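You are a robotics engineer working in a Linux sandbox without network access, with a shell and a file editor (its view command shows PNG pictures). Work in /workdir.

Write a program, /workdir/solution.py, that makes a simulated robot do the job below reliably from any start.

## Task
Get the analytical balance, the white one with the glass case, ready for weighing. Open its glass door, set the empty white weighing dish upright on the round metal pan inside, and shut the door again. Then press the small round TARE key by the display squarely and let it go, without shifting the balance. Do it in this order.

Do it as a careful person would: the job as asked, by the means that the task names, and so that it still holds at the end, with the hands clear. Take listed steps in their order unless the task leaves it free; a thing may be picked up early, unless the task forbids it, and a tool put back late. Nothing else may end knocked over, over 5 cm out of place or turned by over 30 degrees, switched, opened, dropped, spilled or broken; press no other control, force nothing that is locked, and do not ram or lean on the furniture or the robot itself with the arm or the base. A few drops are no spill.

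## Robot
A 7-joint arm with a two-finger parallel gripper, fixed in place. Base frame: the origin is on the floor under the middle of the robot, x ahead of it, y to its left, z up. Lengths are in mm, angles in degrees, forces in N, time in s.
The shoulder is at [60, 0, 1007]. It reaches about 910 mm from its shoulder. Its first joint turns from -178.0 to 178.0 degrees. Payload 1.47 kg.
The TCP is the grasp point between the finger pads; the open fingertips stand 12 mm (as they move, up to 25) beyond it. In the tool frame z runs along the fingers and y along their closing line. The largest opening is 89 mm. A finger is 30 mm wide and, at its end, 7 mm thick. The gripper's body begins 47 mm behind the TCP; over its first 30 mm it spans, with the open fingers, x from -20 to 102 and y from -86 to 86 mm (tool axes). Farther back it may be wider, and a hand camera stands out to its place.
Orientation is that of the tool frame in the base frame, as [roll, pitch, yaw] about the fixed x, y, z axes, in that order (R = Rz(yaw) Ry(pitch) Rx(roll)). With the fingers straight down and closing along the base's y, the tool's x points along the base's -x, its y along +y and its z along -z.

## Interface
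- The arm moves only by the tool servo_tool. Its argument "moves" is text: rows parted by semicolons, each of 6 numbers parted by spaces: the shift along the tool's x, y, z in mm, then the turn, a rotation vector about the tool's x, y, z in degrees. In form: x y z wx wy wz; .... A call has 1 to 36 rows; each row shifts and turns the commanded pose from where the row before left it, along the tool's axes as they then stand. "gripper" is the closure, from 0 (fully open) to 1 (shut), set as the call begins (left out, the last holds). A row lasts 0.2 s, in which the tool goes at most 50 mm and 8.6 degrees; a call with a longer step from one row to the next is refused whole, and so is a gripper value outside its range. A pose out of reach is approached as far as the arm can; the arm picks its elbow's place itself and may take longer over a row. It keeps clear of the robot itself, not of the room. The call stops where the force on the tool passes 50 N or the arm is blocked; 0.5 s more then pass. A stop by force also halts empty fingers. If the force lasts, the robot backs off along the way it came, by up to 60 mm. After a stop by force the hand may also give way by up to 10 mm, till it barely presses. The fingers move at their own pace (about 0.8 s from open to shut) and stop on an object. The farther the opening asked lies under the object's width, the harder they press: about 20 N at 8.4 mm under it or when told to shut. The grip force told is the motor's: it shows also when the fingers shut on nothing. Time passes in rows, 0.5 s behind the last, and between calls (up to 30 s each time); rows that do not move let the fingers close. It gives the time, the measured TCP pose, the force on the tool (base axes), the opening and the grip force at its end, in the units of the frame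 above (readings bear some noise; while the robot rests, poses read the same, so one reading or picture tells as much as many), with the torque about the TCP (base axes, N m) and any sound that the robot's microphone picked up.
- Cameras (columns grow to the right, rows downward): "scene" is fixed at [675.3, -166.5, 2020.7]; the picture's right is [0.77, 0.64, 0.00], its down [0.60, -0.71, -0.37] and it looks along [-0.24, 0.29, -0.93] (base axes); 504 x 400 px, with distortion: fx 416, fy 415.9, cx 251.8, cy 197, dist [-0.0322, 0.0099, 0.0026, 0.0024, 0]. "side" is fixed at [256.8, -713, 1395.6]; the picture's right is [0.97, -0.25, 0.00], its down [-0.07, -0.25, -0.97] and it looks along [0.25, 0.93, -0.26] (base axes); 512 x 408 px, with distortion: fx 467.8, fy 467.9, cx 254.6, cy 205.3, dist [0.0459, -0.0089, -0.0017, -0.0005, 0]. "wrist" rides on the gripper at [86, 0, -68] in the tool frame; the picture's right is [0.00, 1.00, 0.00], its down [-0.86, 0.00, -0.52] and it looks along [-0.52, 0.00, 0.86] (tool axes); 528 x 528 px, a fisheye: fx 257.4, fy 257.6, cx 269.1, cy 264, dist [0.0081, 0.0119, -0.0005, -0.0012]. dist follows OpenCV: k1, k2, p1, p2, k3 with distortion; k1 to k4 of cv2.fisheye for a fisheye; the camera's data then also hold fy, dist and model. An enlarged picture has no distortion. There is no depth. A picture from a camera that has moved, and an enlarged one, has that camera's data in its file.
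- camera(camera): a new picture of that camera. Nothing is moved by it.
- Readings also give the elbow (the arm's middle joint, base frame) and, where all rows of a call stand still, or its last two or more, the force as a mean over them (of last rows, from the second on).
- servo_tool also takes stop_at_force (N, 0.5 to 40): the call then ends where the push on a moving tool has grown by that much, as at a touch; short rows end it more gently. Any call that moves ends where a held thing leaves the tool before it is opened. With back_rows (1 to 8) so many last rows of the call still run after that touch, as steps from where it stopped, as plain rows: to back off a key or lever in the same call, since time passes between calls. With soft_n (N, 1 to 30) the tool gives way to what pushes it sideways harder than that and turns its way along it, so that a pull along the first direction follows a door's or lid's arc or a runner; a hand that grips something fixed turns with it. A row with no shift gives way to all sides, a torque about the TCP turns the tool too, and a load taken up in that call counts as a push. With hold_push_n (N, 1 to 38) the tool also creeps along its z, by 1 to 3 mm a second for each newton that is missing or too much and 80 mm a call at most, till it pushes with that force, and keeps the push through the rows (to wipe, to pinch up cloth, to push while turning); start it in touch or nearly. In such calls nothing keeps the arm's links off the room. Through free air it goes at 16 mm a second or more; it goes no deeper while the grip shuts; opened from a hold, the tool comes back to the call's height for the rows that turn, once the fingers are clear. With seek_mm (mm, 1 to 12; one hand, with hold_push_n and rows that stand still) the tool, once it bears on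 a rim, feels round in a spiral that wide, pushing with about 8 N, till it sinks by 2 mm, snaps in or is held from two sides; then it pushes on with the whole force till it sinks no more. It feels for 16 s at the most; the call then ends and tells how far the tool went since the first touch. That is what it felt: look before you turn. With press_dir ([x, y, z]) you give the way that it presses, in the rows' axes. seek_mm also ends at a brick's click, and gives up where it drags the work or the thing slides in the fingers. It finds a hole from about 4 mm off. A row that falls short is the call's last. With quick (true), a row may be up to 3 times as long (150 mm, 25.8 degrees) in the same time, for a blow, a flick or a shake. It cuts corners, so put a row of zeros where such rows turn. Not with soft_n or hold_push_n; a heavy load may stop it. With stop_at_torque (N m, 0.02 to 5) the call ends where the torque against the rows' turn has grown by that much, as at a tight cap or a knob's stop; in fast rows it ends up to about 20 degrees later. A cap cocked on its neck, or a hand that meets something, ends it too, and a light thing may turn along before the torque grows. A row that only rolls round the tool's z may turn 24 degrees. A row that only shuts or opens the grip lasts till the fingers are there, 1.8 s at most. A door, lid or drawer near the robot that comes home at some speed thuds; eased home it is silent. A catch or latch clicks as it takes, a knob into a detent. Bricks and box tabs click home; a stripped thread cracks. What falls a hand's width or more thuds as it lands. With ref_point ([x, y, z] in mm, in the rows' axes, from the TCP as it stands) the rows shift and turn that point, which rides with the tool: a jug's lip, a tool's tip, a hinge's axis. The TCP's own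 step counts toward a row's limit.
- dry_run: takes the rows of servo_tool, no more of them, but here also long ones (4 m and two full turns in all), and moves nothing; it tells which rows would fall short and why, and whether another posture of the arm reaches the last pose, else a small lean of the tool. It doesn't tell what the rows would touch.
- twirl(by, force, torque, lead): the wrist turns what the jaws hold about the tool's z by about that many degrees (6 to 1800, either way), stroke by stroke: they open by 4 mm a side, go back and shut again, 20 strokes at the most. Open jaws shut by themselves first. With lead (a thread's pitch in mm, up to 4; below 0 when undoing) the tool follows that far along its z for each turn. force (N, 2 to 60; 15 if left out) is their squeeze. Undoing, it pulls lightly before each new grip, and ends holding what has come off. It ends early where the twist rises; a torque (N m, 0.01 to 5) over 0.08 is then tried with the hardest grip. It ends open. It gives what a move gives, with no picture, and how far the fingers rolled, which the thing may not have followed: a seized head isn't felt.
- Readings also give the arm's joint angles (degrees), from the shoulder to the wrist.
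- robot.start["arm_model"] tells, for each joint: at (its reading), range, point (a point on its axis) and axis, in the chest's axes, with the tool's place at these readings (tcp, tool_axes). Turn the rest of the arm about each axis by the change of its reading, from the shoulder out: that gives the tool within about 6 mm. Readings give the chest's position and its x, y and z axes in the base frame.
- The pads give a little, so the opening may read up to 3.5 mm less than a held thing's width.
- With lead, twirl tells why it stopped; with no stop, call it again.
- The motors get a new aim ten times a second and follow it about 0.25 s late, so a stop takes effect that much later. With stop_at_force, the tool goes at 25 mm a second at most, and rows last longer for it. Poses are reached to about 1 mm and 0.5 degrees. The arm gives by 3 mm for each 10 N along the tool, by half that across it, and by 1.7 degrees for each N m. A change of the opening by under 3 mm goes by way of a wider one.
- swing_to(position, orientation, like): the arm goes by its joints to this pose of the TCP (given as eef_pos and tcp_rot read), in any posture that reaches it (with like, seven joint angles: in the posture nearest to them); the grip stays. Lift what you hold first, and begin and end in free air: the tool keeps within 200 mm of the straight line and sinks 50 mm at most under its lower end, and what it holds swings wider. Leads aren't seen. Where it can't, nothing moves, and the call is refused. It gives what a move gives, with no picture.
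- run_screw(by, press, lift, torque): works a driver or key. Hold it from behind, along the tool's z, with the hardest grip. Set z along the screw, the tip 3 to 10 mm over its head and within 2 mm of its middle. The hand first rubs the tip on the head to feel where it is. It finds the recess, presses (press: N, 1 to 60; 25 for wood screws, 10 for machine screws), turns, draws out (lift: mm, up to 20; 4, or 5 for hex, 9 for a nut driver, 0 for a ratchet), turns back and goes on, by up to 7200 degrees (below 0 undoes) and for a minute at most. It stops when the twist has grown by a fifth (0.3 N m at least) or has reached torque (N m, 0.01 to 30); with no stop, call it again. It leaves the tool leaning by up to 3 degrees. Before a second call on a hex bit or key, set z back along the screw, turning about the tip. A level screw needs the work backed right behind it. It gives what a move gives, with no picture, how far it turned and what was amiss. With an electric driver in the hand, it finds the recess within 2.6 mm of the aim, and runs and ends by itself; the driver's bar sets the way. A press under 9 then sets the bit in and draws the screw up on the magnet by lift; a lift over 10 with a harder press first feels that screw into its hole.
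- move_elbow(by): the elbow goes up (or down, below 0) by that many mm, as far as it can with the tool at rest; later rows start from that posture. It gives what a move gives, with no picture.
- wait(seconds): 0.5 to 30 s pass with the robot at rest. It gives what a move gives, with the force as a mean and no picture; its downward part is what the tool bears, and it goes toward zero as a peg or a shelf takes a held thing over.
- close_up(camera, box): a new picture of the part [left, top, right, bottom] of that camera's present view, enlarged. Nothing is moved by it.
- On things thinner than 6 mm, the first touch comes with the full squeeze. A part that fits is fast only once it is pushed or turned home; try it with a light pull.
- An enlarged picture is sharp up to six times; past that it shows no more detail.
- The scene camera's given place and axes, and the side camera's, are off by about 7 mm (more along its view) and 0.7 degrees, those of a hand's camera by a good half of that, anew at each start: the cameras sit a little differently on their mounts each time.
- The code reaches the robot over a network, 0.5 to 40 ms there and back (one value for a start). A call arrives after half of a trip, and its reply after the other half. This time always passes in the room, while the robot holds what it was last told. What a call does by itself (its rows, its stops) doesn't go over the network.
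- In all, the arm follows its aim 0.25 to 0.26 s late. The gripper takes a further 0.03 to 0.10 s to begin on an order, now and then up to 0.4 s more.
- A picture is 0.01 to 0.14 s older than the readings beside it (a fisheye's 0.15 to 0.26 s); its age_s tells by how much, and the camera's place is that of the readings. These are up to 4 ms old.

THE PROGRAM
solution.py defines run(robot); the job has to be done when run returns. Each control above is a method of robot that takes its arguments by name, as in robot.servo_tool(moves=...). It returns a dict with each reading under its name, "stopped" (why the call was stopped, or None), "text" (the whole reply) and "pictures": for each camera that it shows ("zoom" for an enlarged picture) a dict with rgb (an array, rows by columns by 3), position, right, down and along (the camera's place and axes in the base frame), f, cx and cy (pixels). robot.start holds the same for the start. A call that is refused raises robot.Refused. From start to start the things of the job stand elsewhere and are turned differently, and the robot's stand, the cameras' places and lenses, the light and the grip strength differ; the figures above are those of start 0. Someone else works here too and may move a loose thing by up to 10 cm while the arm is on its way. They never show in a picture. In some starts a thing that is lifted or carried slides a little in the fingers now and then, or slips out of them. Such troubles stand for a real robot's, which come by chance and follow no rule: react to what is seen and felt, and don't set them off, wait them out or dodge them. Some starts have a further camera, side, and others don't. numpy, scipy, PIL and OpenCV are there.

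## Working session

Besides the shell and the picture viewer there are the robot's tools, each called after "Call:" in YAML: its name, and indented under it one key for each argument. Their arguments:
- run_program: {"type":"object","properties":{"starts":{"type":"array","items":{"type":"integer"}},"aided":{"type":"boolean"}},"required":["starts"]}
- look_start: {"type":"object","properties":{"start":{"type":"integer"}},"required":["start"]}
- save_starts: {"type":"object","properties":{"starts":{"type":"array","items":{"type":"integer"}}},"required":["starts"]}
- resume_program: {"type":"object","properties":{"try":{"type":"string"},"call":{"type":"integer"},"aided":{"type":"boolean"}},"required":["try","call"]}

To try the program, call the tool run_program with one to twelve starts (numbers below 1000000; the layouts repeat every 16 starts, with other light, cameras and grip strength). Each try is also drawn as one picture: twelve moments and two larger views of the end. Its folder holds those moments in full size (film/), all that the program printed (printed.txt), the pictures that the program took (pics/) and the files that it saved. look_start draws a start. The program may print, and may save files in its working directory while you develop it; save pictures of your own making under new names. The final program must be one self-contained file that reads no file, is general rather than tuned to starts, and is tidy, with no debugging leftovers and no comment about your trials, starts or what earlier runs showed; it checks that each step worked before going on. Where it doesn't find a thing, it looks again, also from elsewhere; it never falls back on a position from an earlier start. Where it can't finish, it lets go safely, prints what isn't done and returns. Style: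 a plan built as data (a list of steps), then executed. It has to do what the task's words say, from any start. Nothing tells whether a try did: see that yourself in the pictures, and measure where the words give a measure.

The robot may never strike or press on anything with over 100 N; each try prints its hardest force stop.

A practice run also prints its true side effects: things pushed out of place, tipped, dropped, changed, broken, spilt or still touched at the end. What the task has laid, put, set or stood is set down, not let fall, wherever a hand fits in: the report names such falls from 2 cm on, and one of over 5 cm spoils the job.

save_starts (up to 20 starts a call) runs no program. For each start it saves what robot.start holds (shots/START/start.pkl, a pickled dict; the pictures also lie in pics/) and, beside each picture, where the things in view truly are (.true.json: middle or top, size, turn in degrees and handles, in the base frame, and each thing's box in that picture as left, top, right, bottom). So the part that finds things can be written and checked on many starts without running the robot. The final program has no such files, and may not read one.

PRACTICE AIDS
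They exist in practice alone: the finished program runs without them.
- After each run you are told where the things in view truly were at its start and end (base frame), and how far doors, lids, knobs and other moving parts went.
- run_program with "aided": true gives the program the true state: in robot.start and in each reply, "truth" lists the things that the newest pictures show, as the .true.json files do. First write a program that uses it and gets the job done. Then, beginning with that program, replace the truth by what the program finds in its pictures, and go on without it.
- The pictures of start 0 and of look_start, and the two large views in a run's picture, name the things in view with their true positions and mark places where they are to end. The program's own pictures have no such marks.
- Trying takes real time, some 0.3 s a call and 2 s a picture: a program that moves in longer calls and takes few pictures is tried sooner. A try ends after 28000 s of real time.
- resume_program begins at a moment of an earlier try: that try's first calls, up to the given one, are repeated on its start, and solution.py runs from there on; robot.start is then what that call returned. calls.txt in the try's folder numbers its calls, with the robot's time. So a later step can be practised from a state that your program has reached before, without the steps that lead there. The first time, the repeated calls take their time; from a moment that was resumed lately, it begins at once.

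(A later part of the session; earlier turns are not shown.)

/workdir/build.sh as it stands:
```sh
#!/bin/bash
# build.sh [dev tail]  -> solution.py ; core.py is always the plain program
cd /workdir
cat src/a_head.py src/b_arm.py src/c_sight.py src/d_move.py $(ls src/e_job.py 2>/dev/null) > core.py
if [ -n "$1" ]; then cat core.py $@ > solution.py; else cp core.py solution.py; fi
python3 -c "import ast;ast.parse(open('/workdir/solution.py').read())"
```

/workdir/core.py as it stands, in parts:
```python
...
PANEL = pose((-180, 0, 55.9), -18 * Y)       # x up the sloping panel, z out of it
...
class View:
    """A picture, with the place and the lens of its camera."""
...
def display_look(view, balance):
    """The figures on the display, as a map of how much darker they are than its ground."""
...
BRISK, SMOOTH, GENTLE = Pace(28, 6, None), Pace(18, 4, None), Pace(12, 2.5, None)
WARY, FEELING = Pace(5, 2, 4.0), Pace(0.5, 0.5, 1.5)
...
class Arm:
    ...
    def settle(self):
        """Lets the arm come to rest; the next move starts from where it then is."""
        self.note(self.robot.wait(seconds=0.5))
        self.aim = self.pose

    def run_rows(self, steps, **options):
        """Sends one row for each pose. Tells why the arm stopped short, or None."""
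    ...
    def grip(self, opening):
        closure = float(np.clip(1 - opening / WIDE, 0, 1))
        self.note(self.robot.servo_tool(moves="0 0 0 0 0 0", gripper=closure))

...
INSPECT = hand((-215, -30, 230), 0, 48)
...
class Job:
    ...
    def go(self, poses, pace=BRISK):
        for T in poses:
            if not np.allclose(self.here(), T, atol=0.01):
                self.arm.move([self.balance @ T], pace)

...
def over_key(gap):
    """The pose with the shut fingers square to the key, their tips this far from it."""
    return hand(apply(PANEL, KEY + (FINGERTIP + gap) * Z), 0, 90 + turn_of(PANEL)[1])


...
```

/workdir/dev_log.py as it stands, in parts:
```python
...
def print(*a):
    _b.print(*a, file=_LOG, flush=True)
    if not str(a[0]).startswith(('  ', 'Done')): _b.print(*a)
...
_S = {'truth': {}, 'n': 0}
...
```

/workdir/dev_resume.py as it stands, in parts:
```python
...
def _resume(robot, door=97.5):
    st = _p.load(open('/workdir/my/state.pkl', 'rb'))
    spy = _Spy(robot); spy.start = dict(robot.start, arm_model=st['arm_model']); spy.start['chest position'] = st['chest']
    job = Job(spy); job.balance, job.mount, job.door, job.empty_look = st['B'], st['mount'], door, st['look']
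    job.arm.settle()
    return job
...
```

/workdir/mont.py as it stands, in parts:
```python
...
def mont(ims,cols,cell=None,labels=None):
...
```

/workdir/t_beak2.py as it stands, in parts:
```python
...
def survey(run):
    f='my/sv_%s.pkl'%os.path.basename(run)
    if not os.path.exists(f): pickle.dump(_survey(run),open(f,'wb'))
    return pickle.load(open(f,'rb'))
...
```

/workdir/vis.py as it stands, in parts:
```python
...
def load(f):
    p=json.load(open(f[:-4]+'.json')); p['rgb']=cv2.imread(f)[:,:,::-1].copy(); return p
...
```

Call:
run_program:
  starts: [5008,5121,5234,5347,5460,5573,5686,5799,5912,6025,6138,6251]

```text
start 5008: the program ran to its end; ended at 278 s after 181 calls; force stops 0; side effects: none; picture: runs/031_start5008/film.png
truly, at the start (base frame, mm): analytical balance door middle [449.0, 375.0, 1118.0], turned to 0.0 degrees (shut 0.0, open 100.0); weighing dish middle [702.0, -38.0, 912.0], turned -33.0 degrees; analytical balance pan top [509.0, 438.0, 974.0], turned 45.0 degrees; analytical balance tare key middle [417.0, 276.0, 956.0], slid to -0.0 (shut 0.0, open 2.0)
truly, at the end (base frame, mm): analytical balance door middle [449.0, 375.0, 1118.0], turned to 0.0 degrees (shut 0.0, open 100.0); weighing dish middle [510.0, 438.0, 986.0], turned -26.0 degrees; analytical balance pan top [509.0, 438.0, 974.0], turned 45.0 degrees; analytical balance tare key middle [417.0, 276.0, 956.0], slid to -0.0 (shut 0.0, open 2.0); analytical balance middle [486.0, 415.0, 1092.0], turned 45.0 degrees; analytical balance weighing pan middle [509.0, 438.0, 970.0], slid to 0.0 (shut 0.0, open 1.0)
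truly, parts that move: analytical balance door turns from 0 (shut) to 100 (open) degrees: 0 at the start, 0 to 97.7 on the way, 0 at the end; analytical balance tare key slides from 0 (shut) to 2 (open) mm: -0 at the start, -0 to -0 on the way, -0 at the end; analytical balance weighing pan slides from 0 (shut) to 1 (open) mm: -0 at the start, -0 to -0 on the way, 0 at the end; archive drawer slides from 0 (shut) to 380 (open) mm: 0 at the start, 0 to 0 on the way, 0 at the end; storage drawer slides from 0 (shut) to 380 (open) mm: 0 at the start, 0 to 0 on the way, 0 at the end
Done: find the balance.
Done: measure where the balance stands.
Done: open the glass door.
Done: set the dish on the pan.
Done: shut the glass door.
Done: press TARE.
Done: take the hand clear.

start 5121: the program ran to its end; ended at 286 s after 188 calls; force stops 0; side effects: none; picture: runs/031_start5121/film.png
truly, at the start (base frame, mm): analytical balance door middle [520.0, 304.0, 1118.0], turned to 0.0 degrees (shut 0.0, open 100.0); weighing dish middle [735.0, 37.0, 912.0], turned -90.0 degrees; analytical balance pan top [580.0, 368.0, 974.0], turned 45.0 degrees; analytical balance tare key middle [488.0, 205.0, 956.0], slid to -0.0 (shut 0.0, open 2.0)
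truly, at the end (base frame, mm): analytical balance door middle [520.0, 304.0, 1118.0], turned to 0.0 degrees (shut 0.0, open 100.0); weighing dish middle [581.0, 369.0, 986.0], turned -73.0 degrees; analytical balance pan top [580.0, 368.0, 974.0], turned 45.0 degrees; analytical balance tare key middle [488.0, 205.0, 956.0], slid to -0.0 (shut 0.0, open 2.0); analytical balance middle [557.0, 345.0, 1092.0], turned 45.0 degrees; analytical balance weighing pan middle [580.0, 368.0, 970.0], slid to 0.0 (shut 0.0, open 1.0)
truly, parts that move: analytical balance door turns from 0 (shut) to 100 (open) degrees: 0 at the start, 0 to 97.3 on the way, 0 at the end; analytical balance tare key slides from 0 (shut) to 2 (open) mm: -0 at the start, -0 to -0 on the way, -0 at the end; analytical balance weighing pan slides from 0 (shut) to 1 (open) mm: -0 at the start, -0 to -0 on the way, 0 at the end; archive drawer slides from 0 (shut) to 380 (open) mm: 0 at the start, 0 to 0 on the way, 0 at the end; storage drawer slides from 0 (shut) to 380 (open) mm: 0 at the start, 0 to 0 on the way, 0 at the end
Done: find the balance.
Done: measure where the balance stands.
Done: open the glass door.
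Done: set the dish on the pan.
Done: shut the glass door.
Could not press TARE: the display has not gone back to zero.
Done: press TARE.
Done: take the hand clear.

start 5234: the program ran to its end; ended at 266 s after 180 calls; force stops 0; side effects: none; picture: runs/031_start5234/film.png
truly, at the start (base frame, mm): analytical balance door middle [152.0, 583.0, 1118.0], turned to 0.0 degrees (shut 0.0, open 100.0); weighing dish middle [417.0, 515.0, 912.0], turned 162.0 degrees; analytical balance pan top [150.0, 670.0, 974.0], turned 90.0 degrees; analytical balance tare key middle [200.0, 490.0, 956.0], slid to -0.0 (shut 0.0, open 2.0); analytical balance middle [150.0, 638.0, 1092.0], turned 90.0 degrees
truly, at the end (base frame, mm): analytical balance door middle [152.0, 583.0, 1118.0], turned to 0.0 degrees (shut 0.0, open 100.0); weighing dish middle [150.0, 669.0, 986.0], turned -148.0 degrees; analytical balance pan top [150.0, 670.0, 974.0], turned 90.0 degrees; analytical balance tare key middle [200.0, 490.0, 956.0], slid to -0.0 (shut 0.0, open 2.0); analytical balance middle [150.0, 638.0, 1092.0], turned 90.0 degrees; analytical balance weighing pan middle [150.0, 670.0, 970.0], slid to 0.0 (shut 0.0, open 1.0)
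truly, parts that move: analytical balance door turns from 0 (shut) to 100 (open) degrees: 0 at the start, 0 to 97.3 on the way, 0 at the end; analytical balance tare key slides from 0 (shut) to 2 (open) mm: -0 at the start, -0 to -0 on the way, -0 at the end; analytical balance weighing pan slides from 0 (shut) to 1 (open) mm: -0 at the start, -0 to -0 on the way, 0 at the end; archive drawer slides from 0 (shut) to 380 (open) mm: 0 at the start, 0 to 0 on the way, 0 at the end; storage drawer slides from 0 (shut) to 380 (open) mm: 0 at the start, 0 to 0 on the way, 0 at the end
Done: find the balance.
Could not measure where the balance stands: no posture of the arm keeps clear on the way.
Done: measure where the balance stands.
Done: open the glass door.
Done: set the dish on the pan.
Done: shut the glass door.
Done: press TARE.
Done: take the hand clear.

start 5347: the program ran to its end; ended at 259 s after 167 calls; force stops 0; side effects: none; picture: runs/031_start5347/film.png
truly, at the start (base frame, mm): analytical balance door middle [532.0, 98.0, 1118.0], turned to 0.0 degrees (shut 0.0, open 100.0); weighing dish middle [605.0, -67.0, 912.0], turned -94.0 degrees; analytical balance pan top [620.0, 100.0, 974.0], turned 0.0 degrees; analytical balance tare key middle [440.0, 50.0, 956.0], slid to -0.0 (shut 0.0, open 2.0)
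truly, at the end (base frame, mm): analytical balance door middle [532.0, 98.0, 1118.0], turned to 0.0 degrees (shut 0.0, open 100.0); weighing dish middle [622.0, 103.0, 986.0], turned -164.0 degrees; analytical balance pan top [620.0, 100.0, 974.0], turned 0.0 degrees; analytical balance tare key middle [440.0, 50.0, 956.0], slid to -0.0 (shut 0.0, open 2.0); analytical balance middle [587.0, 100.0, 1092.0], turned 0.0 degrees; analytical balance weighing pan middle [620.0, 100.0, 970.0], slid to 0.0 (shut 0.0, open 1.0)
truly, parts that move: analytical balance door turns from 0 (shut) to 100 (open) degrees: 0 at the start, 0 to 97.6 on the way, 0 at the end; analytical balance tare key slides from 0 (shut) to 2 (open) mm: -0 at the start, -0 to -0 on the way, -0 at the end; analytical balance weighing pan slides from 0 (shut) to 1 (open) mm: -0 at the start, -0 to 0.2 on the way, 0 at the end; archive drawer slides from 0 (shut) to 380 (open) mm: 0 at the start, 0 to 0 on the way, 0 at the end
Done: find the balance.
Done: measure where the balance stands.
Done: open the glass door.
Done: set the dish on the pan.
Done: shut the glass door.
Done: press TARE.
Done: take the hand clear.

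start 5460: the program ran to its end; ended at 248 s after 162 calls; force stops 0; side effects: none; picture: runs/031_start5460/film.png
truly, at the start (base frame, mm): analytical balance door middle [582.0, -152.0, 1118.0], turned to 0.0 degrees (shut 0.0, open 100.0); weighing dish middle [581.0, -397.0, 912.0], turned -37.0 degrees; analytical balance pan top [670.0, -150.0, 974.0], turned 0.0 degrees; analytical balance tare key middle [490.0, -200.0, 956.0], slid to -0.0 (shut 0.0, open 2.0)
truly, at the end (base frame, mm): analytical balance door middle [582.0, -152.0, 1118.0], turned to 0.0 degrees (shut 0.0, open 100.0); weighing dish middle [670.0, -151.0, 986.0], turned -28.0 degrees; analytical balance pan top [670.0, -150.0, 974.0], turned 0.0 degrees; analytical balance tare key middle [490.0, -200.0, 956.0], slid to -0.0 (shut 0.0, open 2.0); analytical balance middle [638.0, -150.0, 1092.0], turned 0.0 degrees; analytical balance weighing pan middle [670.0, -150.0, 970.0], slid to 0.0 (shut 0.0, open 1.0)
truly, parts that move: analytical balance door turns from 0 (shut) to 100 (open) degrees: 0 at the start, 0 to 96.7 on the way, 0 at the end; analytical balance tare key slides from 0 (shut) to 2 (open) mm: -0 at the start, -0 to -0 on the way, -0 at the end; analytical balance weighing pan slides from 0 (shut) to 1 (open) mm: -0 at the start, -0 to 0.1 on the way, 0 at the end; archive drawer slides from 0 (shut) to 380 (open) mm: 0 at the start, 0 to 0 on the way, 0 at the end; storage drawer slides from 0 (shut) to 380 (open) mm: 0 at the start, 0 to 0 on the way, 0 at the end
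Done: find the balance.
Done: measure where the balance stands.
Done: open the glass door.
Done: set the dish on the pan.
Done: shut the glass door.
Done: press TARE.
Done: take the hand clear.

start 5573: the program ran to its end; ended at 253 s after 164 calls; force stops 0; side effects: none; picture: runs/031_start5573/film.png
truly, at the start (base frame, mm): analytical balance door middle [532.0, -202.0, 1118.0], turned to 0.0 degrees (shut 0.0, open 100.0); weighing dish middle [450.0, -570.0, 912.0], turned -29.0 degrees; analytical balance pan top [620.0, -200.0, 974.0], turned 0.0 degrees; analytical balance tare key middle [440.0, -250.0, 956.0], slid to -0.0 (shut 0.0, open 2.0)
truly, at the end (base frame, mm): analytical balance door middle [532.0, -202.0, 1118.0], turned to 0.0 degrees (shut 0.0, open 100.0); weighing dish middle [620.0, -198.0, 986.0], turned -21.0 degrees; analytical balance pan top [620.0, -200.0, 974.0], turned 0.0 degrees; analytical balance tare key middle [440.0, -250.0, 956.0], slid to -0.0 (shut 0.0, open 2.0); analytical balance middle [587.0, -200.0, 1092.0], turned 0.0 degrees; analytical balance weighing pan middle [620.0, -200.0, 970.0], slid to 0.0 (shut 0.0, open 1.0)
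truly, parts that move: analytical balance door turns from 0 (shut) to 100 (open) degrees: 0 at the start, 0 to 98.3 on the way, 0 at the end; analytical balance tare key slides from 0 (shut) to 2 (open) mm: -0 at the start, -0 to -0 on the way, -0 at the end; analytical balance weighing pan slides from 0 (shut) to 1 (open) mm: -0 at the start, -0 to 0.1 on the way, 0 at the end; archive drawer slides from 0 (shut) to 380 (open) mm: 0 at the start, 0 to 0 on the way, 0 at the end; storage drawer slides from 0 (shut) to 380 (open) mm: 0 at the start, 0 to 0 on the way, 0 at the end
Done: find the balance.
Done: measure where the balance stands.
Done: open the glass door.
Done: set the dish on the pan.
Done: shut the glass door.
Done: press TARE.
Done: take the hand clear.

start 5686: the program ran to its end; ended at 259 s after 173 calls; force stops 0; side effects: none; picture: runs/031_start5686/film.png
truly, at the start (base frame, mm): analytical balance door middle [449.0, 233.0, 1118.0], turned to 0.0 degrees (shut 0.0, open 100.0); weighing dish middle [618.0, 66.0, 912.0], turned -68.0 degrees; analytical balance pan top [509.0, 297.0, 974.0], turned 45.0 degrees; analytical balance tare key middle [417.0, 134.0, 956.0], slid to -0.0 (shut 0.0, open 2.0); analytical balance middle [486.0, 274.0, 1092.0], turned 45.0 degrees; analytical balance weighing pan middle [509.0, 297.0, 970.0], slid to -0.0 (shut 0.0, open 1.0)
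truly, at the end (base frame, mm): analytical balance door middle [449.0, 233.0, 1118.0], turned to 0.0 degrees (shut 0.0, open 100.0); weighing dish middle [509.0, 298.0, 986.0], turned -59.0 degrees; analytical balance pan top [509.0, 297.0, 974.0], turned 45.0 degrees; analytical balance tare key middle [417.0, 134.0, 956.0], slid to -0.0 (shut 0.0, open 2.0); analytical balance middle [486.0, 274.0, 1092.0], turned 45.0 degrees; analytical balance weighing pan middle [509.0, 297.0, 970.0], slid to 0.0 (shut 0.0, open 1.0)
truly, parts that move: analytical balance door turns from 0 (shut) to 100 (open) degrees: 0 at the start, 0 to 98.4 on the way, 0 at the end; analytical balance tare key slides from 0 (shut) to 2 (open) mm: -0 at the start, -0 to -0 on the way, -0 at the end; analytical balance weighing pan slides from 0 (shut) to 1 (open) mm: -0 at the start, -0 to 0.1 on the way, 0 at the end; archive drawer slides from 0 (shut) to 380 (open) mm: 0 at the start, 0 to 0 on the way, 0 at the end; storage drawer slides from 0 (shut) to 380 (open) mm: 0 at the start, 0 to 0 on the way, 0 at the end
Done: find the balance.
Done: measure where the balance stands.
Done: open the glass door.
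Done: set the dish on the pan.
Done: shut the glass door.
Done: press TARE.
Done: take the hand clear.

start 5799: the program ran to its end; ended at 261 s after 168 calls; force stops 0; side effects: none; picture: runs/031_start5799/film.png
truly, at the start (base frame, mm): analytical balance door middle [449.0, 304.0, 1118.0], turned to 0.0 degrees (shut 0.0, open 100.0); weighing dish middle [712.0, 127.0, 912.0], turned -130.0 degrees; analytical balance pan top [509.0, 368.0, 974.0], turned 45.0 degrees; analytical balance tare key middle [417.0, 205.0, 956.0], slid to -0.0 (shut 0.0, open 2.0); analytical balance middle [486.0, 345.0, 1092.0], turned 45.0 degrees; analytical balance weighing pan middle [509.0, 368.0, 970.0], slid to -0.0 (shut 0.0, open 1.0)
truly, at the end (base frame, mm): analytical balance door middle [449.0, 304.0, 1118.0], turned to 0.0 degrees (shut 0.0, open 100.0); weighing dish middle [508.0, 369.0, 986.0], turned -120.0 degrees; analytical balance tare key middle [417.0, 205.0, 956.0], slid to -0.0 (shut 0.0, open 2.0); analytical balance middle [486.0, 345.0, 1092.0], turned 45.0 degrees; analytical balance weighing pan middle [509.0, 368.0, 970.0], slid to 0.0 (shut 0.0, open 1.0)
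truly, parts that move: analytical balance door turns from 0 (shut) to 100 (open) degrees: 0 at the start, 0 to 98.3 on the way, 0 at the end; analytical balance tare key slides from 0 (shut) to 2 (open) mm: -0 at the start, -0 to -0 on the way, -0 at the end; analytical balance weighing pan slides from 0 (shut) to 1 (open) mm: -0 at the start, -0 to -0 on the way, 0 at the end; archive drawer slides from 0 (shut) to 380 (open) mm: 0 at the start, 0 to 0 on the way, 0 at the end; storage drawer slides from 0 (shut) to 380 (open) mm: 0 at the start, 0 to 0 on the way, 0 at the end
Done: find the balance.
Done: measure where the balance stands.
Done: open the glass door.
Done: set the dish on the pan.
Done: shut the glass door.
Done: press TARE.
Done: take the hand clear.

start 5912: the program ran to its end; ended at 289 s after 186 calls; force stops 0; side effects: none; picture: runs/031_start5912/film.png
truly, at the start (base frame, mm): analytical balance door middle [582.0, -52.0, 1118.0], turned to 0.0 degrees (shut 0.0, open 100.0); weighing dish middle [498.0, -226.0, 912.0], turned 74.0 degrees; analytical balance pan top [670.0, -50.0, 974.0], turned 0.0 degrees; analytical balance tare key middle [490.0, -100.0, 956.0], slid to -0.0 (shut 0.0, open 2.0)
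truly, at the end (base frame, mm): analytical balance door middle [582.0, -52.0, 1118.0], turned to 0.0 degrees (shut 0.0, open 100.0); weighing dish middle [672.0, -50.0, 986.0], turned 83.0 degrees; analytical balance pan top [670.0, -50.0, 974.0], turned 0.0 degrees; analytical balance tare key middle [490.0, -100.0, 956.0], slid to -0.0 (shut 0.0, open 2.0); analytical balance middle [638.0, -50.0, 1092.0], turned 0.0 degrees; analytical balance weighing pan middle [670.0, -50.0, 970.0], slid to 0.0 (shut 0.0, open 1.0)
truly, parts that move: analytical balance door turns from 0 (shut) to 100 (open) degrees: 0 at the start, 0 to 98 on the way, 0 at the end; analytical balance tare key slides from 0 (shut) to 2 (open) mm: -0 at the start, -0 to -0 on the way, -0 at the end; analytical balance weighing pan slides from 0 (shut) to 1 (open) mm: -0 at the start, -0 to 0.1 on the way, 0 at the end; storage drawer slides from 0 (shut) to 380 (open) mm: 0 at the start, 0 to 0 on the way, 0 at the end
Done: find the balance.
Done: measure where the balance stands.
Done: open the glass door.
Could not set the dish on the pan: the dish is no longer where it was.
Done: set the dish on the pan.
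Done: shut the glass door.
Done: press TARE.
Done: take the hand clear.

start 6025: the program ran to its end; ended at 262 s after 171 calls; force stops 0; side effects: none; picture: runs/031_start6025/film.png
truly, at the start (base frame, mm): analytical balance door middle [520.0, 233.0, 1118.0], turned to 0.0 degrees (shut 0.0, open 100.0); weighing dish middle [690.0, 18.0, 912.0], turned -24.0 degrees; analytical balance pan top [580.0, 297.0, 974.0], turned 45.0 degrees; analytical balance tare key middle [488.0, 134.0, 956.0], slid to -0.0 (shut 0.0, open 2.0)
truly, at the end (base frame, mm): analytical balance door middle [520.0, 233.0, 1118.0], turned to 0.0 degrees (shut 0.0, open 100.0); weighing dish middle [579.0, 300.0, 986.0], turned -20.0 degrees; analytical balance pan top [580.0, 297.0, 974.0], turned 45.0 degrees; analytical balance tare key middle [488.0, 134.0, 956.0], slid to -0.0 (shut 0.0, open 2.0); analytical balance middle [557.0, 274.0, 1092.0], turned 45.0 degrees; analytical balance weighing pan middle [580.0, 297.0, 970.0], slid to 0.0 (shut 0.0, open 1.0)
truly, parts that move: analytical balance door turns from 0 (shut) to 100 (open) degrees: 0 at the start, 0 to 96.7 on the way, 0 at the end; analytical balance tare key slides from 0 (shut) to 2 (open) mm: -0 at the start, -0 to -0 on the way, -0 at the end; analytical balance weighing pan slides from 0 (shut) to 1 (open) mm: -0 at the start, -0 to 0.1 on the way, 0 at the end; archive drawer slides from 0 (shut) to 380 (open) mm: 0 at the start, 0 to 0 on the way, 0 at the end; storage drawer slides from 0 (shut) to 380 (open) mm: 0 at the start, 0 to 0 on the way, 0 at the end
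Done: find the balance.
Done: measure where the balance stands.
Done: open the glass door.
Done: set the dish on the pan.
Done: shut the glass door.
Done: press TARE.
Done: take the hand clear.

start 6138: the program ran to its end; ended at 296 s after 197 calls; force stops 0; side effects: none; picture: runs/031_start6138/film.png
truly, at the start (base frame, mm): analytical balance door middle [520.0, 233.0, 1118.0], turned to 0.0 degrees (shut 0.0, open 100.0); weighing dish middle [740.0, 64.0, 912.0], turned 2.0 degrees; analytical balance tare key middle [488.0, 134.0, 956.0], slid to -0.0 (shut 0.0, open 2.0)
truly, at the end (base frame, mm): analytical balance door middle [520.0, 233.0, 1118.0], turned to 0.0 degrees (shut 0.0, open 100.0); weighing dish middle [580.0, 295.0, 986.0], turned 6.0 degrees; analytical balance pan top [580.0, 297.0, 974.0], turned 45.0 degrees; analytical balance tare key middle [488.0, 134.0, 956.0], slid to -0.0 (shut 0.0, open 2.0); analytical balance middle [557.0, 274.0, 1092.0], turned 45.0 degrees; analytical balance weighing pan middle [580.0, 297.0, 970.0], slid to 0.0 (shut 0.0, open 1.0)
truly, parts that move: analytical balance door turns from 0 (shut) to 100 (open) degrees: 0 at the start, 0 to 97.6 on the way, 0 at the end; analytical balance tare key slides from 0 (shut) to 2 (open) mm: -0 at the start, -0 to -0 on the way, -0 at the end; analytical balance weighing pan slides from 0 (shut) to 1 (open) mm: -0 at the start, -0 to 0.1 on the way, 0 at the end; archive drawer slides from 0 (shut) to 380 (open) mm: 0 at the start, 0 to 0 on the way, 0 at the end; storage drawer slides from 0 (shut) to 380 (open) mm: 0 at the start, 0 to 0 on the way, 0 at the end
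Done: find the balance.
Done: measure where the balance stands.
Done: open the glass door.
Done: set the dish on the pan.
Done: shut the glass door.
Done: press TARE.
Done: take the hand clear.

start 6251: the program ran to its end; ended at 274 s after 189 calls; force stops 0; side effects: none; picture: runs/031_start6251/film.png
truly, at the start (base frame, mm): analytical balance door middle [152.0, 583.0, 1118.0], turned to 0.0 degrees (shut 0.0, open 100.0); weighing dish middle [388.0, 503.0, 912.0], turned 176.0 degrees; analytical balance pan top [150.0, 670.0, 974.0], turned 90.0 degrees; analytical balance tare key middle [200.0, 490.0, 956.0], slid to -0.0 (shut 0.0, open 2.0)
truly, at the end (base frame, mm): analytical balance door middle [152.0, 583.0, 1118.0], turned to 0.0 degrees (shut 0.0, open 100.0); weighing dish middle [150.0, 669.0, 986.0], turned -174.0 degrees; analytical balance pan top [150.0, 670.0, 974.0], turned 90.0 degrees; analytical balance tare key middle [200.0, 490.0, 956.0], slid to -0.0 (shut 0.0, open 2.0); analytical balance middle [150.0, 638.0, 1092.0], turned 90.0 degrees; analytical balance weighing pan middle [150.0, 670.0, 970.0], slid to 0.0 (shut 0.0, open 1.0)
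truly, parts that move: analytical balance door turns from 0 (shut) to 100 (open) degrees: 0 at the start, 0 to 97.9 on the way, 0 at the end; analytical balance tare key slides from 0 (shut) to 2 (open) mm: -0 at the start, -0 to -0 on the way, -0 at the end; analytical balance weighing pan slides from 0 (shut) to 1 (open) mm: -0 at the start, -0 to -0 on the way, 0 at the end; archive drawer slides from 0 (shut) to 380 (open) mm: 0 at the start, 0 to 0 on the way, 0 at the end; storage drawer slides from 0 (shut) to 380 (open) mm: 0 at the start, 0 to 0 on the way, 0 at the end
Done: find the balance.
Done: measure where the balance stands.
Done: open the glass door.
Done: set the dish on the pan.
Done: shut the glass door.
Done: press TARE.
Done: take the hand clear.
```

```bash
cd /workdir; ls runs/031_start5121 runs/031_start5121/film; ls runs/031_start5121/pics | tail -12; tail -32 runs/031_start5121/calls.txt | cut -c1-220; echo; head -34 runs/031_start5234/calls.txt | cut -c1-160; cat mont.py
```

```text
runs/031_start5121:
calls.txt
film
film.png
pics
printed.txt
solution.py

runs/031_start5121/film:
00_0s.png
01_14s.png
02_39s.png
03_56s.png
04_74s.png
05_94s.png
06_122s.png
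07_146s.png
08_173s.png
09_204s.png
10_256s.png
11_286s.png
183_wrist.json
183_wrist.png
186_wrist.json
186_wrist.png
190_wrist.json
190_wrist.png
202_wrist.json
202_wrist.png
208_wrist.json
208_wrist.png
220_wrist.json
220_wrist.png
157 243.5 s servo_tool
158 244.5 s wait
159 244.5 s camera
160 246.1 s servo_tool
161 247.6 s servo_tool
162 248.7 s wait
163 250.8 s servo_tool
164 251.8 s wait
165 255.0 s servo_tool
166 256.3 s servo_tool
167 257.7 s servo_tool
168 259.2 s servo_tool
169 260.2 s wait
170 260.2 s camera
171 261.3 s wait
172 262.9 s servo_tool
173 264.9 s servo_tool
174 267.2 s servo_tool
175 268.2 s wait
176 268.2 s camera
177 269.5 s servo_tool
178 270.9 s servo_tool
179 272.0 s wait
180 274.3 s servo_tool
181 275.3 s wait
182 278.7 s servo_tool
183 280.0 s servo_tool
184 281.3 s servo_tool
185 282.9 s servo_tool
186 283.9 s wait
187 283.9 s camera
188 286.2 s servo_tool

1 0.7 s servo_tool
2 1.8 s wait
3 1.8 s camera
4 3.5 s wait
5 3.5 s camera
6 5.4 s wait
7 5.5 s camera
8 7.2 s servo_tool
9 8.5 s swing_to
10 9.8 s swing_to
11 11.1 s swing_to
12 12.3 s swing_to
13 13.3 s swing_to
14 14.4 s swing_to
15 15.4 s swing_to
16 16.4 s swing_to
17 17.6 s swing_to
18 18.5 s swing_to
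19 19.5 s wait
20 20.2 s servo_tool
21 21.2 s swing_to
22 23.5 s servo_tool
23 24.2 s servo_tool
24 25.0 s swing_to
25 25.7 s swing_to
26 26.4 s swing_to
27 27.4 s servo_tool
28 28.4 s wait
29 28.4 s camera
30 31.7 s servo_tool
31 32.7 s wait
32 32.7 s camera
33 35.7 s servo_tool
34 36.7 s wait
import sys,cv2,numpy as np
def mont(ims,cols,cell=None,labels=None):
    if cell is None: cell=(max(i.shape[1] for i in ims),max(i.shape[0] for i in ims))
    rows=(len(ims)+cols-1)//cols
    M=np.zeros((rows*cell[1],cols*cell[0],3),np.uint8)
    for k,im in enumerate(ims):
        s=min(cell[0]/im.shape[1],cell[1]/im.shape[0])
        im=cv2.resize(im,(int(im.shape[1]*s),int(im.shape[0]*s)),interpolation=cv2.INTER_AREA if s<1 else cv2.INTER_CUBIC)
        r,c=divmod(k,cols)
        M[r*cell[1]:r*cell[1]+im.shape[0],c*cell[0]:c*cell[0]+im.shape[1]]=im
        if labels: cv2.putText(M,str(labels[k]),(c*cell[0]+4,r*cell[1]+18),0,0.6,(0,0,255),2)
    return M
if __name__=='__main__':
    out,cols,w,h=sys.argv[1],*map(int,sys.argv[2:5])
    fs=sys.argv[5:]
    cv2.imwrite(out,mont([cv2.imread(f) for f in fs],cols,(w,h),[f.split('/')[1]+' '+f.split('/')[-1][:-4] if '/' in f else f for f in fs]))
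```

```bash
cd /workdir; ls runs/031_start5121/pics | tr '\n' ' '; python3 - <<'E'
import cv2,glob
from mont import mont
fs=sorted(glob.glob('runs/031_start5121/pics/*wrist.png'))
sel=fs[4:5]+fs[-9:]
sel=[fs[4]]+[f for f in fs[-10:] ]
cv2.imwrite('my/m5121.png',mont([cv2.imread(f) for f in sel],4,(380,380),[f.split('/')[-1][:3] for f in sel]))
E
```

```text
000_scene.json 000_scene.png 000_side.json 000_side.png 000_wrist.json 000_wrist.png 003_scene.json 003_scene.png 005_wrist.json 005_wrist.png 007_side.json 007_side.png 016_wrist.json 016_wrist.png 020_wrist.json 020_wrist.png 023_wrist.json 023_wrist.png 027_wrist.json 027_wrist.png 030_wrist.json 030_wrist.png 034_wrist.json 034_wrist.png 037_wrist.json 037_wrist.png 082_wrist.json 082_wrist.png 085_wrist.json 085_wrist.png 090_wrist.json 090_wrist.png 093_wrist.json 093_wrist.png 101_wrist.json 101_wrist.png 104_wrist.json 104_wrist.png 109_wrist.json 109_wrist.png 113_wrist.json 113_wrist.png 116_wrist.json 116_wrist.png 122_wrist.json 122_wrist.png 127_wrist.json 127_wrist.png 137_wrist.json 137_wrist.png 141_wrist.json 141_wrist.png 144_wrist.json 144_wrist.png 183_wrist.json 183_wrist.png 186_wrist.json 186_wrist.png 190_wrist.json 190_wrist.png 202_wrist.json 202_wrist.png 208_wrist.json 208_wrist.png 220_wrist.json 220_wrist.png 
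```

View /workdir/my/m5121.png

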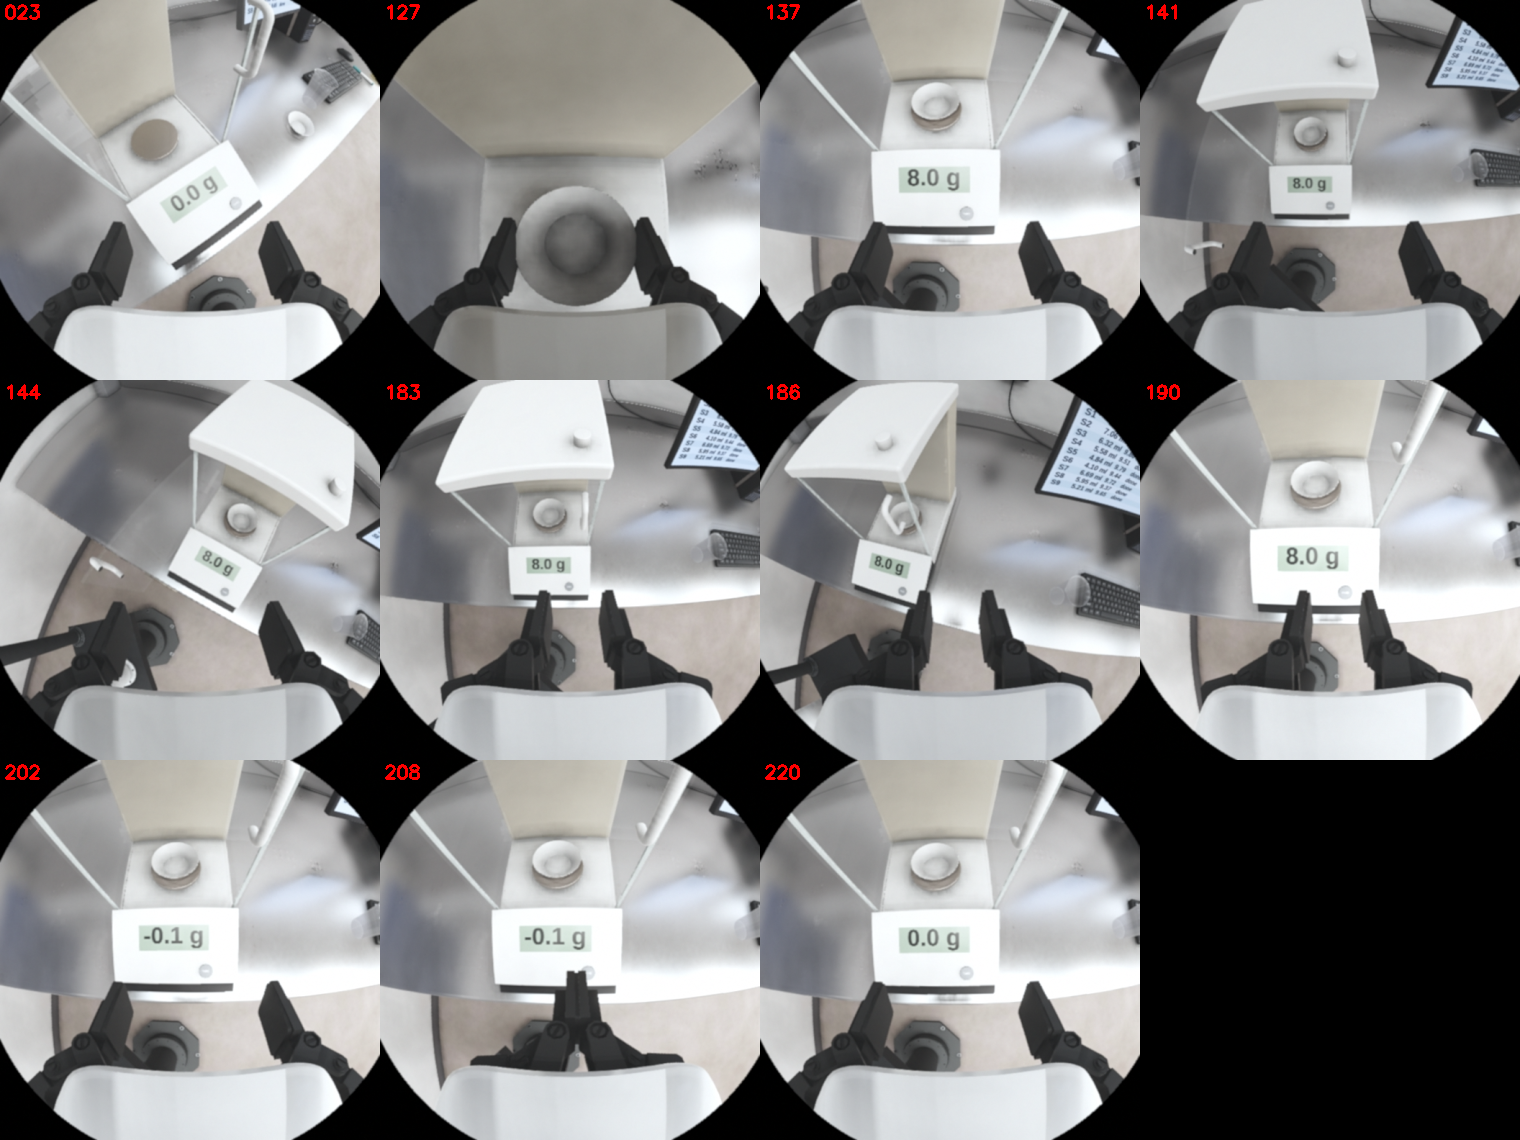

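```bash
cd /workdir; cat t_beak2.py | head -40; python3 - <<'E'
import cv2,glob
from mont import mont
ims=[];lab=[]
for d in sorted(glob.glob('runs/031_*'))+sorted(glob.glob('runs/025_*')):
    f=sorted(glob.glob(d+'/pics/*wrist.png'))[-1]
    ims.append(cv2.imread(f)[90:340,140:400]); lab.append(d.split('start')[1])
cv2.imwrite('my/mfinal.png',mont(ims,6,(260,250),lab))
E
```

```text
import glob,sys,re,numpy as np,vis
from core import *
from multiprocessing import Pool
CAM=np.eye(4); CAM[:3,:3]=np.array([[0,1,0],[-.857,0,-.515],[-.515,0,.857]]).T; CAM[:3,3]=[86,0,-68]
import os,pickle
def survey(run):
    f='my/sv_%s.pkl'%os.path.basename(run)
    if not os.path.exists(f): pickle.dump(_survey(run),open(f,'wb'))
    return pickle.load(open(f,'rb'))
def _survey(run):
    fs=sorted(glob.glob(run+'/pics/*_wrist.png'))[1:]
    views=[View(vis.load(f)) for f in fs[:5]]
    B,_=spot_balance(views[0],900)
    B,sup=fit_balance(views,B,(10,10,10,3),(14,9,5,3,2,2),(5,5,7,.5,.5,.5))
    return B,views[0].mount,fs
def one(run):
    B,mount,fs=survey(run); V=[View(vis.load(f),mount) for f in fs]; out=[]
    for a,b in zip(V,V[1:]):
        at=lambda v,T: np.linalg.norm((inverse(B)@v.stated@inverse(CAM))[:3,3]-T[:3,3])<12
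        if at(a,SEARCHES[0].lookouts[0]) and at(b,SEARCHES[0].lookouts[1]):
            f=lambda c:' '.join('(%.0f,%.0f)%.2f'%(*apply(inverse(B),T[:3,3])[:2],s) for T,s in sorted(c,key=lambda x:-x[1])[:3])
            out.append(run[-5:]+' B '+f(spot_round([a,b],BEAKER_RINGS,B,*ON_BENCH[1:],count=5))+'  D '+f(spot_round([a,b],DISH_RINGS,B,*ON_BENCH[1:])))
    return '\n'.join(out)
if __name__=='__main__': print('\n'.join(Pool(2).map(one,sorted(glob.glob(sys.argv[1])))))
```

View /workdir/my/mfinal.png

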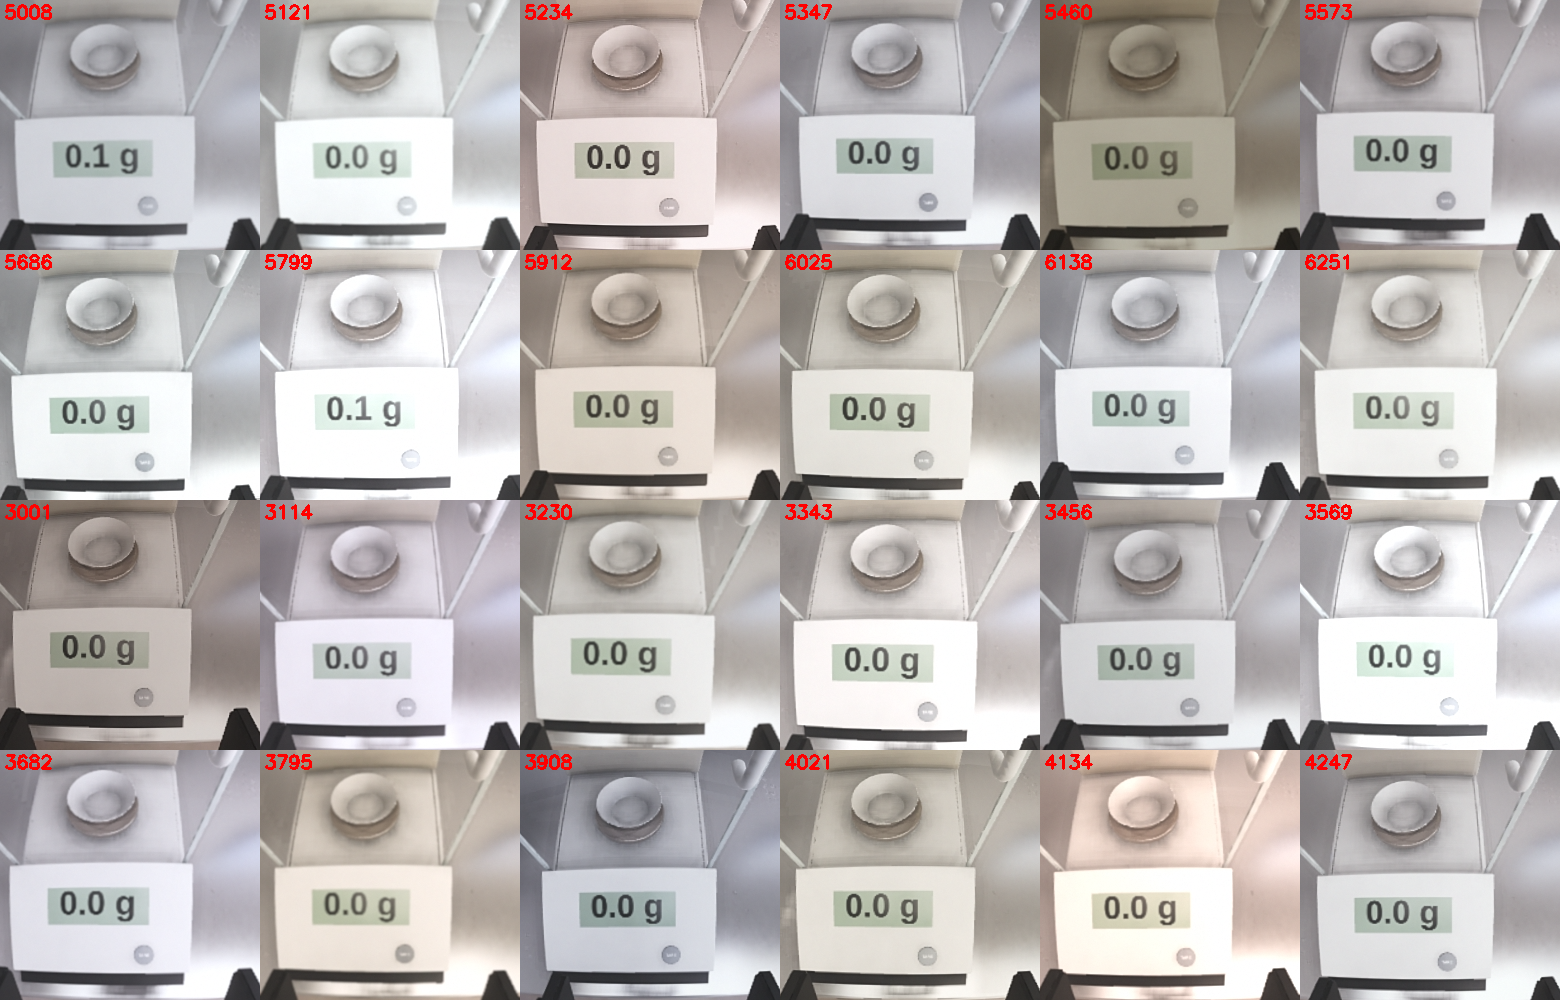

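```bash
cd /workdir; cat dev_key.py; echo ------; cat dev_resume.py; echo -----; cat mkstate.py; tail -22 runs/031_start5008/calls.txt; tail -20 runs/031_start5799/calls.txt
```

```text
def run(robot):
    job = _resume(robot, 0.0); arm = job.arm
    job.go([over_key(3)], WARY); arm.settle(); f0 = arm.force
    n = job.balance[:3, :3] @ PANEL[:3, 2]
    for gap in [*np.arange(2, -5, -0.5), *np.arange(-4, 2, 1.0)]:
        arm.run_rows([job.balance @ over_key(gap)] * 3)
        heard = [l for l in arm.told.split('\n') if 'heard' in l]
        tip = apply(inverse(job.balance @ PANEL) @ arm.pose, FINGERTIP * Z) - KEY
        print('gap %.1f tip' % gap, tip, 'F %.1f' % ((arm.force - f0) @ n), heard)
    job.go([over_key(45)])
------

import pickle as _p
def _resume(robot, door=97.5):
    st = _p.load(open('/workdir/my/state.pkl', 'rb'))
    spy = _Spy(robot); spy.start = dict(robot.start, arm_model=st['arm_model']); spy.start['chest position'] = st['chest']
    job = Job(spy); job.balance, job.mount, job.door, job.empty_look = st['B'], st['mount'], door, st['look']
    job.arm.settle()
    return job
def _dish_truth(job):
    t = _S['truth'].get('weighing dish')
    print('TRUTH', apply(inverse(job.balance), t['centre']), {k: v for k, v in t.items() if k not in ('centre', 'name', 'box', 'handles')})
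-----
# mkstate.py run  -> dev_state.py with the job's knowledge for resuming that run
import sys,pickle,cache,numpy as np,core as c,vis
run=sys.argv[1]; d=cache.get(run); st=pickle.load(open(f"shots/{d['s']}/start.pkl",'rb'))
look=c.display_look(c.View(vis.load(d['fs'][4]),d['mount']),d['B'])
pickle.dump(dict(B=d['B'],mount=d['mount'],arm_model=st['arm_model'],chest=st['chest position'],look=look),open('/workdir/my/state.pkl','wb'))
print(d['sup'])
160 250.3 s servo_tool
161 251.5 s servo_tool
162 252.7 s wait
163 252.8 s camera
164 254.8 s servo_tool
165 255.8 s wait
166 255.8 s camera
167 258.6 s servo_tool
168 259.6 s wait
169 259.6 s camera
170 261.3 s servo_tool
171 262.8 s servo_tool
172 263.8 s wait
173 266.2 s servo_tool
174 267.2 s wait
175 270.4 s servo_tool
176 271.7 s servo_tool
177 273.0 s servo_tool
178 274.5 s servo_tool
179 275.6 s wait
180 275.6 s camera
181 277.9 s servo_tool
149 235.2 s wait
150 235.2 s camera
151 237.2 s servo_tool
152 238.3 s wait
153 238.3 s camera
154 241.3 s servo_tool
155 242.4 s wait
156 242.4 s camera
157 244.0 s servo_tool
158 245.6 s servo_tool
159 246.6 s wait
160 248.9 s servo_tool
161 250.0 s wait
162 253.1 s servo_tool
163 254.5 s servo_tool
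164 255.8 s servo_tool
165 257.4 s servo_tool
166 258.4 s wait
167 258.5 s camera
168 260.7 s servo_tool
```

```bash
cd /workdir; export OMP_NUM_THREADS=1
cat > mkstate2.py <<'E'
import sys,pickle,numpy as np,vis
from core import *
from t_beak2 import survey
run=sys.argv[1]; B,mount,fs=survey(run); s=int(run.split('start')[1])
st=pickle.load(open(f"shots/{s%16}/start.pkl",'rb'))
look=display_look(View(vis.load(fs[4]),mount),B)
pickle.dump(dict(B=B,mount=mount,arm_model=st['arm_model'],chest=st['chest position'],look=look),open('/workdir/my/state.pkl','wb'))
print(B[:3,3])
E
python3 mkstate2.py runs/031_start5008
cat > dev_tare.py <<'E'

def run(robot):
    job = _resume(robot, 0.0); arm = job.arm; _S['verbose'] = 0
    arm.grip(0); ims = []
    n = job.balance[:3, :3] @ PANEL[:3, 2]
    for k in range(15):
        mode = k % 3
        job.go([over_key(45)]); arm.settle(); job.go([over_key(5)], WARY); arm.settle()
        rows, force = ((10, 4.0), (26, 3.0), (34, 2.5))[mode]
        press, back = np.linspace(4, (-8, -7, -6)[mode], rows), (0, 8)
        arm.run_rows([job.balance @ over_key(gap) for gap in (*press, *back)], stop_at_force=force, back_rows=2)
        job.go([over_key(45)], GENTLE); job.go([INSPECT])
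        v = job.look(); L = display_look(v, job.balance)
        print('mode', mode, 'diff %.4f' % np.nanmean((L - job.empty_look) ** 2))
        ims.append(np.clip(255 - 200 * np.nan_to_num(L[::-1, ::-1]), 0, 255).astype(np.uint8))
    cv2.imwrite('looks.png', np.vstack([np.hstack(ims[i:i + 3]) for i in range(0, 15, 3)]))
E
./build.sh dev_log.py dev_resume.py dev_tare.py
```

```text
[509.55978198 439.40623004 900.5184281 ]
```

Call:
resume_program:
  try: "031_start5008"
  call: 168
  aided: true

```text
start 5008: the program crashed; ended at 364 s after 63 calls; force stops 0; side effects: none; picture: runs/032_start5008/film.png
truly, at the start (base frame, mm): analytical balance door middle [449.0, 375.0, 1118.0], turned to 0.0 degrees (shut 0.0, open 100.0); weighing dish middle [702.0, -38.0, 912.0], turned -33.0 degrees; analytical balance pan top [509.0, 438.0, 974.0], turned 45.0 degrees; analytical balance tare key middle [417.0, 276.0, 956.0], slid to -0.0 (shut 0.0, open 2.0)
truly, at the end (base frame, mm): analytical balance door middle [449.0, 375.0, 1118.0], turned to 0.0 degrees (shut 0.0, open 100.0); weighing dish middle [510.0, 438.0, 986.0], turned -27.0 degrees; analytical balance pan top [509.0, 438.0, 974.0], turned 45.0 degrees; analytical balance tare key middle [417.0, 276.0, 956.0], slid to -0.0 (shut 0.0, open 2.0); analytical balance weighing pan middle [509.0, 438.0, 970.0], slid to 0.0 (shut 0.0, open 1.0); analytical balance middle [486.0, 415.0, 1092.0], turned 45.0 degrees; archive drawer middle [375.0, 495.0, 747.0], slid to 0.0 (shut 0.0, open 380.0)
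truly, parts that move: analytical balance door turns from 0 (shut) to 100 (open) degrees: 0 at the start, 0 to 99 on the way, 0 at the end; analytical balance tare key slides from 0 (shut) to 2 (open) mm: -0 at the start, -0 to -0 on the way, -0 at the end; analytical balance weighing pan slides from 0 (shut) to 1 (open) mm: -0 at the start, -0 to -0 on the way, 0 at the end; archive drawer slides from 0 (shut) to 380 (open) mm: 0 at the start, 0 to 0 on the way, 0 at the end; storage drawer slides from 0 (shut) to 380 (open) mm: 0 at the start, 0 to 0 on the way, 0 at the end
mode 0 diff 0.0086
mode 1 diff 0.0082
mode 2 diff 0.0084
mode 0 diff 0.0082
mode 1 diff 0.0073
mode 2 diff 0.0096
Traceback (most recent call last):
  File "solution.py", line 1333, in run
    job.go([over_key(45)], GENTLE); job.go([INSPECT])
    ~~~~~~^^^^^^^^^^^^^^^^^^^^^^^^
  File "solution.py", line 749, in go
    self.arm.move([self.balance @ T], pace)
    ~~~~~~~~~~~~~^^^^^^^^^^^^^^^^^^^^^^^^^^
  File "solution.py", line 597, in move
    raise Trouble(f"a move was cut short: {why}")
<run_path>.Trouble: a move was cut short: the tool fell short by 12 mm
```

```bash
cd /workdir; cat runs/032_start5008/log.txt | cut -c1-200; python3 - <<'E'
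import cv2,glob
from mont import mont
fs=sorted(glob.glob('runs/032_start5008/pics/*wrist.png'))
cv2.imwrite('my/m.png',mont([cv2.imread(f)[190:330,140:400] for f in fs[-7:]],4,(260,140),[f.split('/')[-1][:3] for f in fs[-7:]]))
E
```

```text
   #7 servo_tool t272 at [-193.5  -49.6   93.7] F [-0.8  0.2  0.5] open 0.0 ['a touch in row 9; it went on from row 11', 'heard: click']
mode 0 diff 0.0086
   #16 servo_tool t287 at [-191.8  -50.3   93.4] F [ 1.  -0.   0.2] open 0.0 ['a touch in row 21; it went on from row 27', 'heard: click']
mode 1 diff 0.0082
   #25 servo_tool t304 at [-192.3  -49.    92.9] F [0.2 0.2 0.4] open 0.0 ['a touch in row 29; it went on from row 35', 'heard: click, click']
mode 2 diff 0.0084
   #34 servo_tool t317 at [-192.6  -49.3   95.4] F [ 0.5 -0.1 -0.2] open 0.0 ['a touch in row 9; it went on from row 11', 'heard: click, click']
mode 0 diff 0.0082
   #43 servo_tool t332 at [-193.   -50.    93.4] F [ 0.4 -0.3  0.9] open 0.0 ['a touch in row 20; it went on from row 27', 'heard: click']
mode 1 diff 0.0073
   #52 servo_tool t348 at [-192.   -49.    92.7] F [ 0.6 -0.7  0.1] open 0.0 ['a touch in row 30; it went on from row 35', 'heard: click']
mode 2 diff 0.0096
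   #61 servo_tool t361 at [-192.9  -50.6   94.7] F [-0.2 -0.1  0.3] open 0.0 ['a touch in row 9; it went on from row 11', 'heard: click']
```

View /workdir/my/m.png

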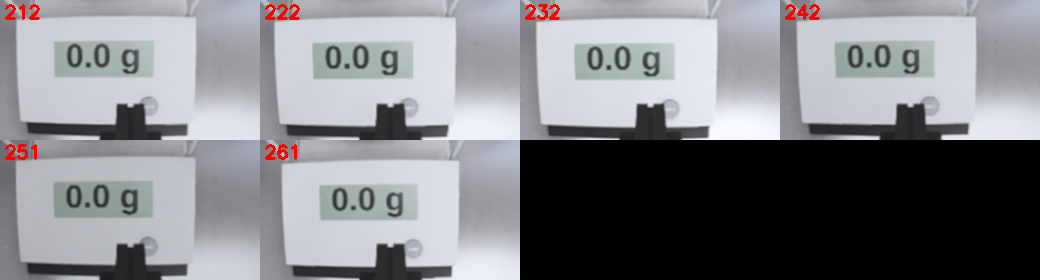

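```bash
cd /workdir; 
cat > dev_tare.py <<'E'

def run(robot):
    job = _resume(robot, 0.0); arm = job.arm; _S['verbose'] = 0
    arm.grip(0); ims = []; res = {0: [], 1: [], 2: []}
    for k in range(60):
        mode = k % 3
        job.go([over_key(45)]); arm.settle(); job.go([over_key(5)], WARY); arm.settle()
        rows, force = ((10, 4.0), (26, 3.0), (34, 2.5))[mode]
        press, back = np.linspace(4, (-8, -7, -6)[mode], rows), (0, 8)
        arm.run_rows([job.balance @ over_key(gap) for gap in (*press, *back)], stop_at_force=force, back_rows=2)
        clicks = arm.told.count('click'); arm.settle()
        job.go([over_key(45)], GENTLE); job.go([INSPECT])
        v = job.look(); L = display_look(v, job.balance)
        res[mode].append('%d:%.0f' % (clicks, 1000 * np.nanmean((L - job.empty_look) ** 2)))
        ims.append(np.clip(255 - 200 * np.nan_to_num(L[::-1, ::-1]), 0, 255).astype(np.uint8))
    for m in res: print('mode', m, ' '.join(res[m]))
    cv2.imwrite('looks.png', np.vstack([np.hstack(ims[i:i + 6]) for i in range(0, 60, 6)]))
E
./build.sh dev_log.py dev_resume.py dev_tare.py
```

```text
(no output)
```

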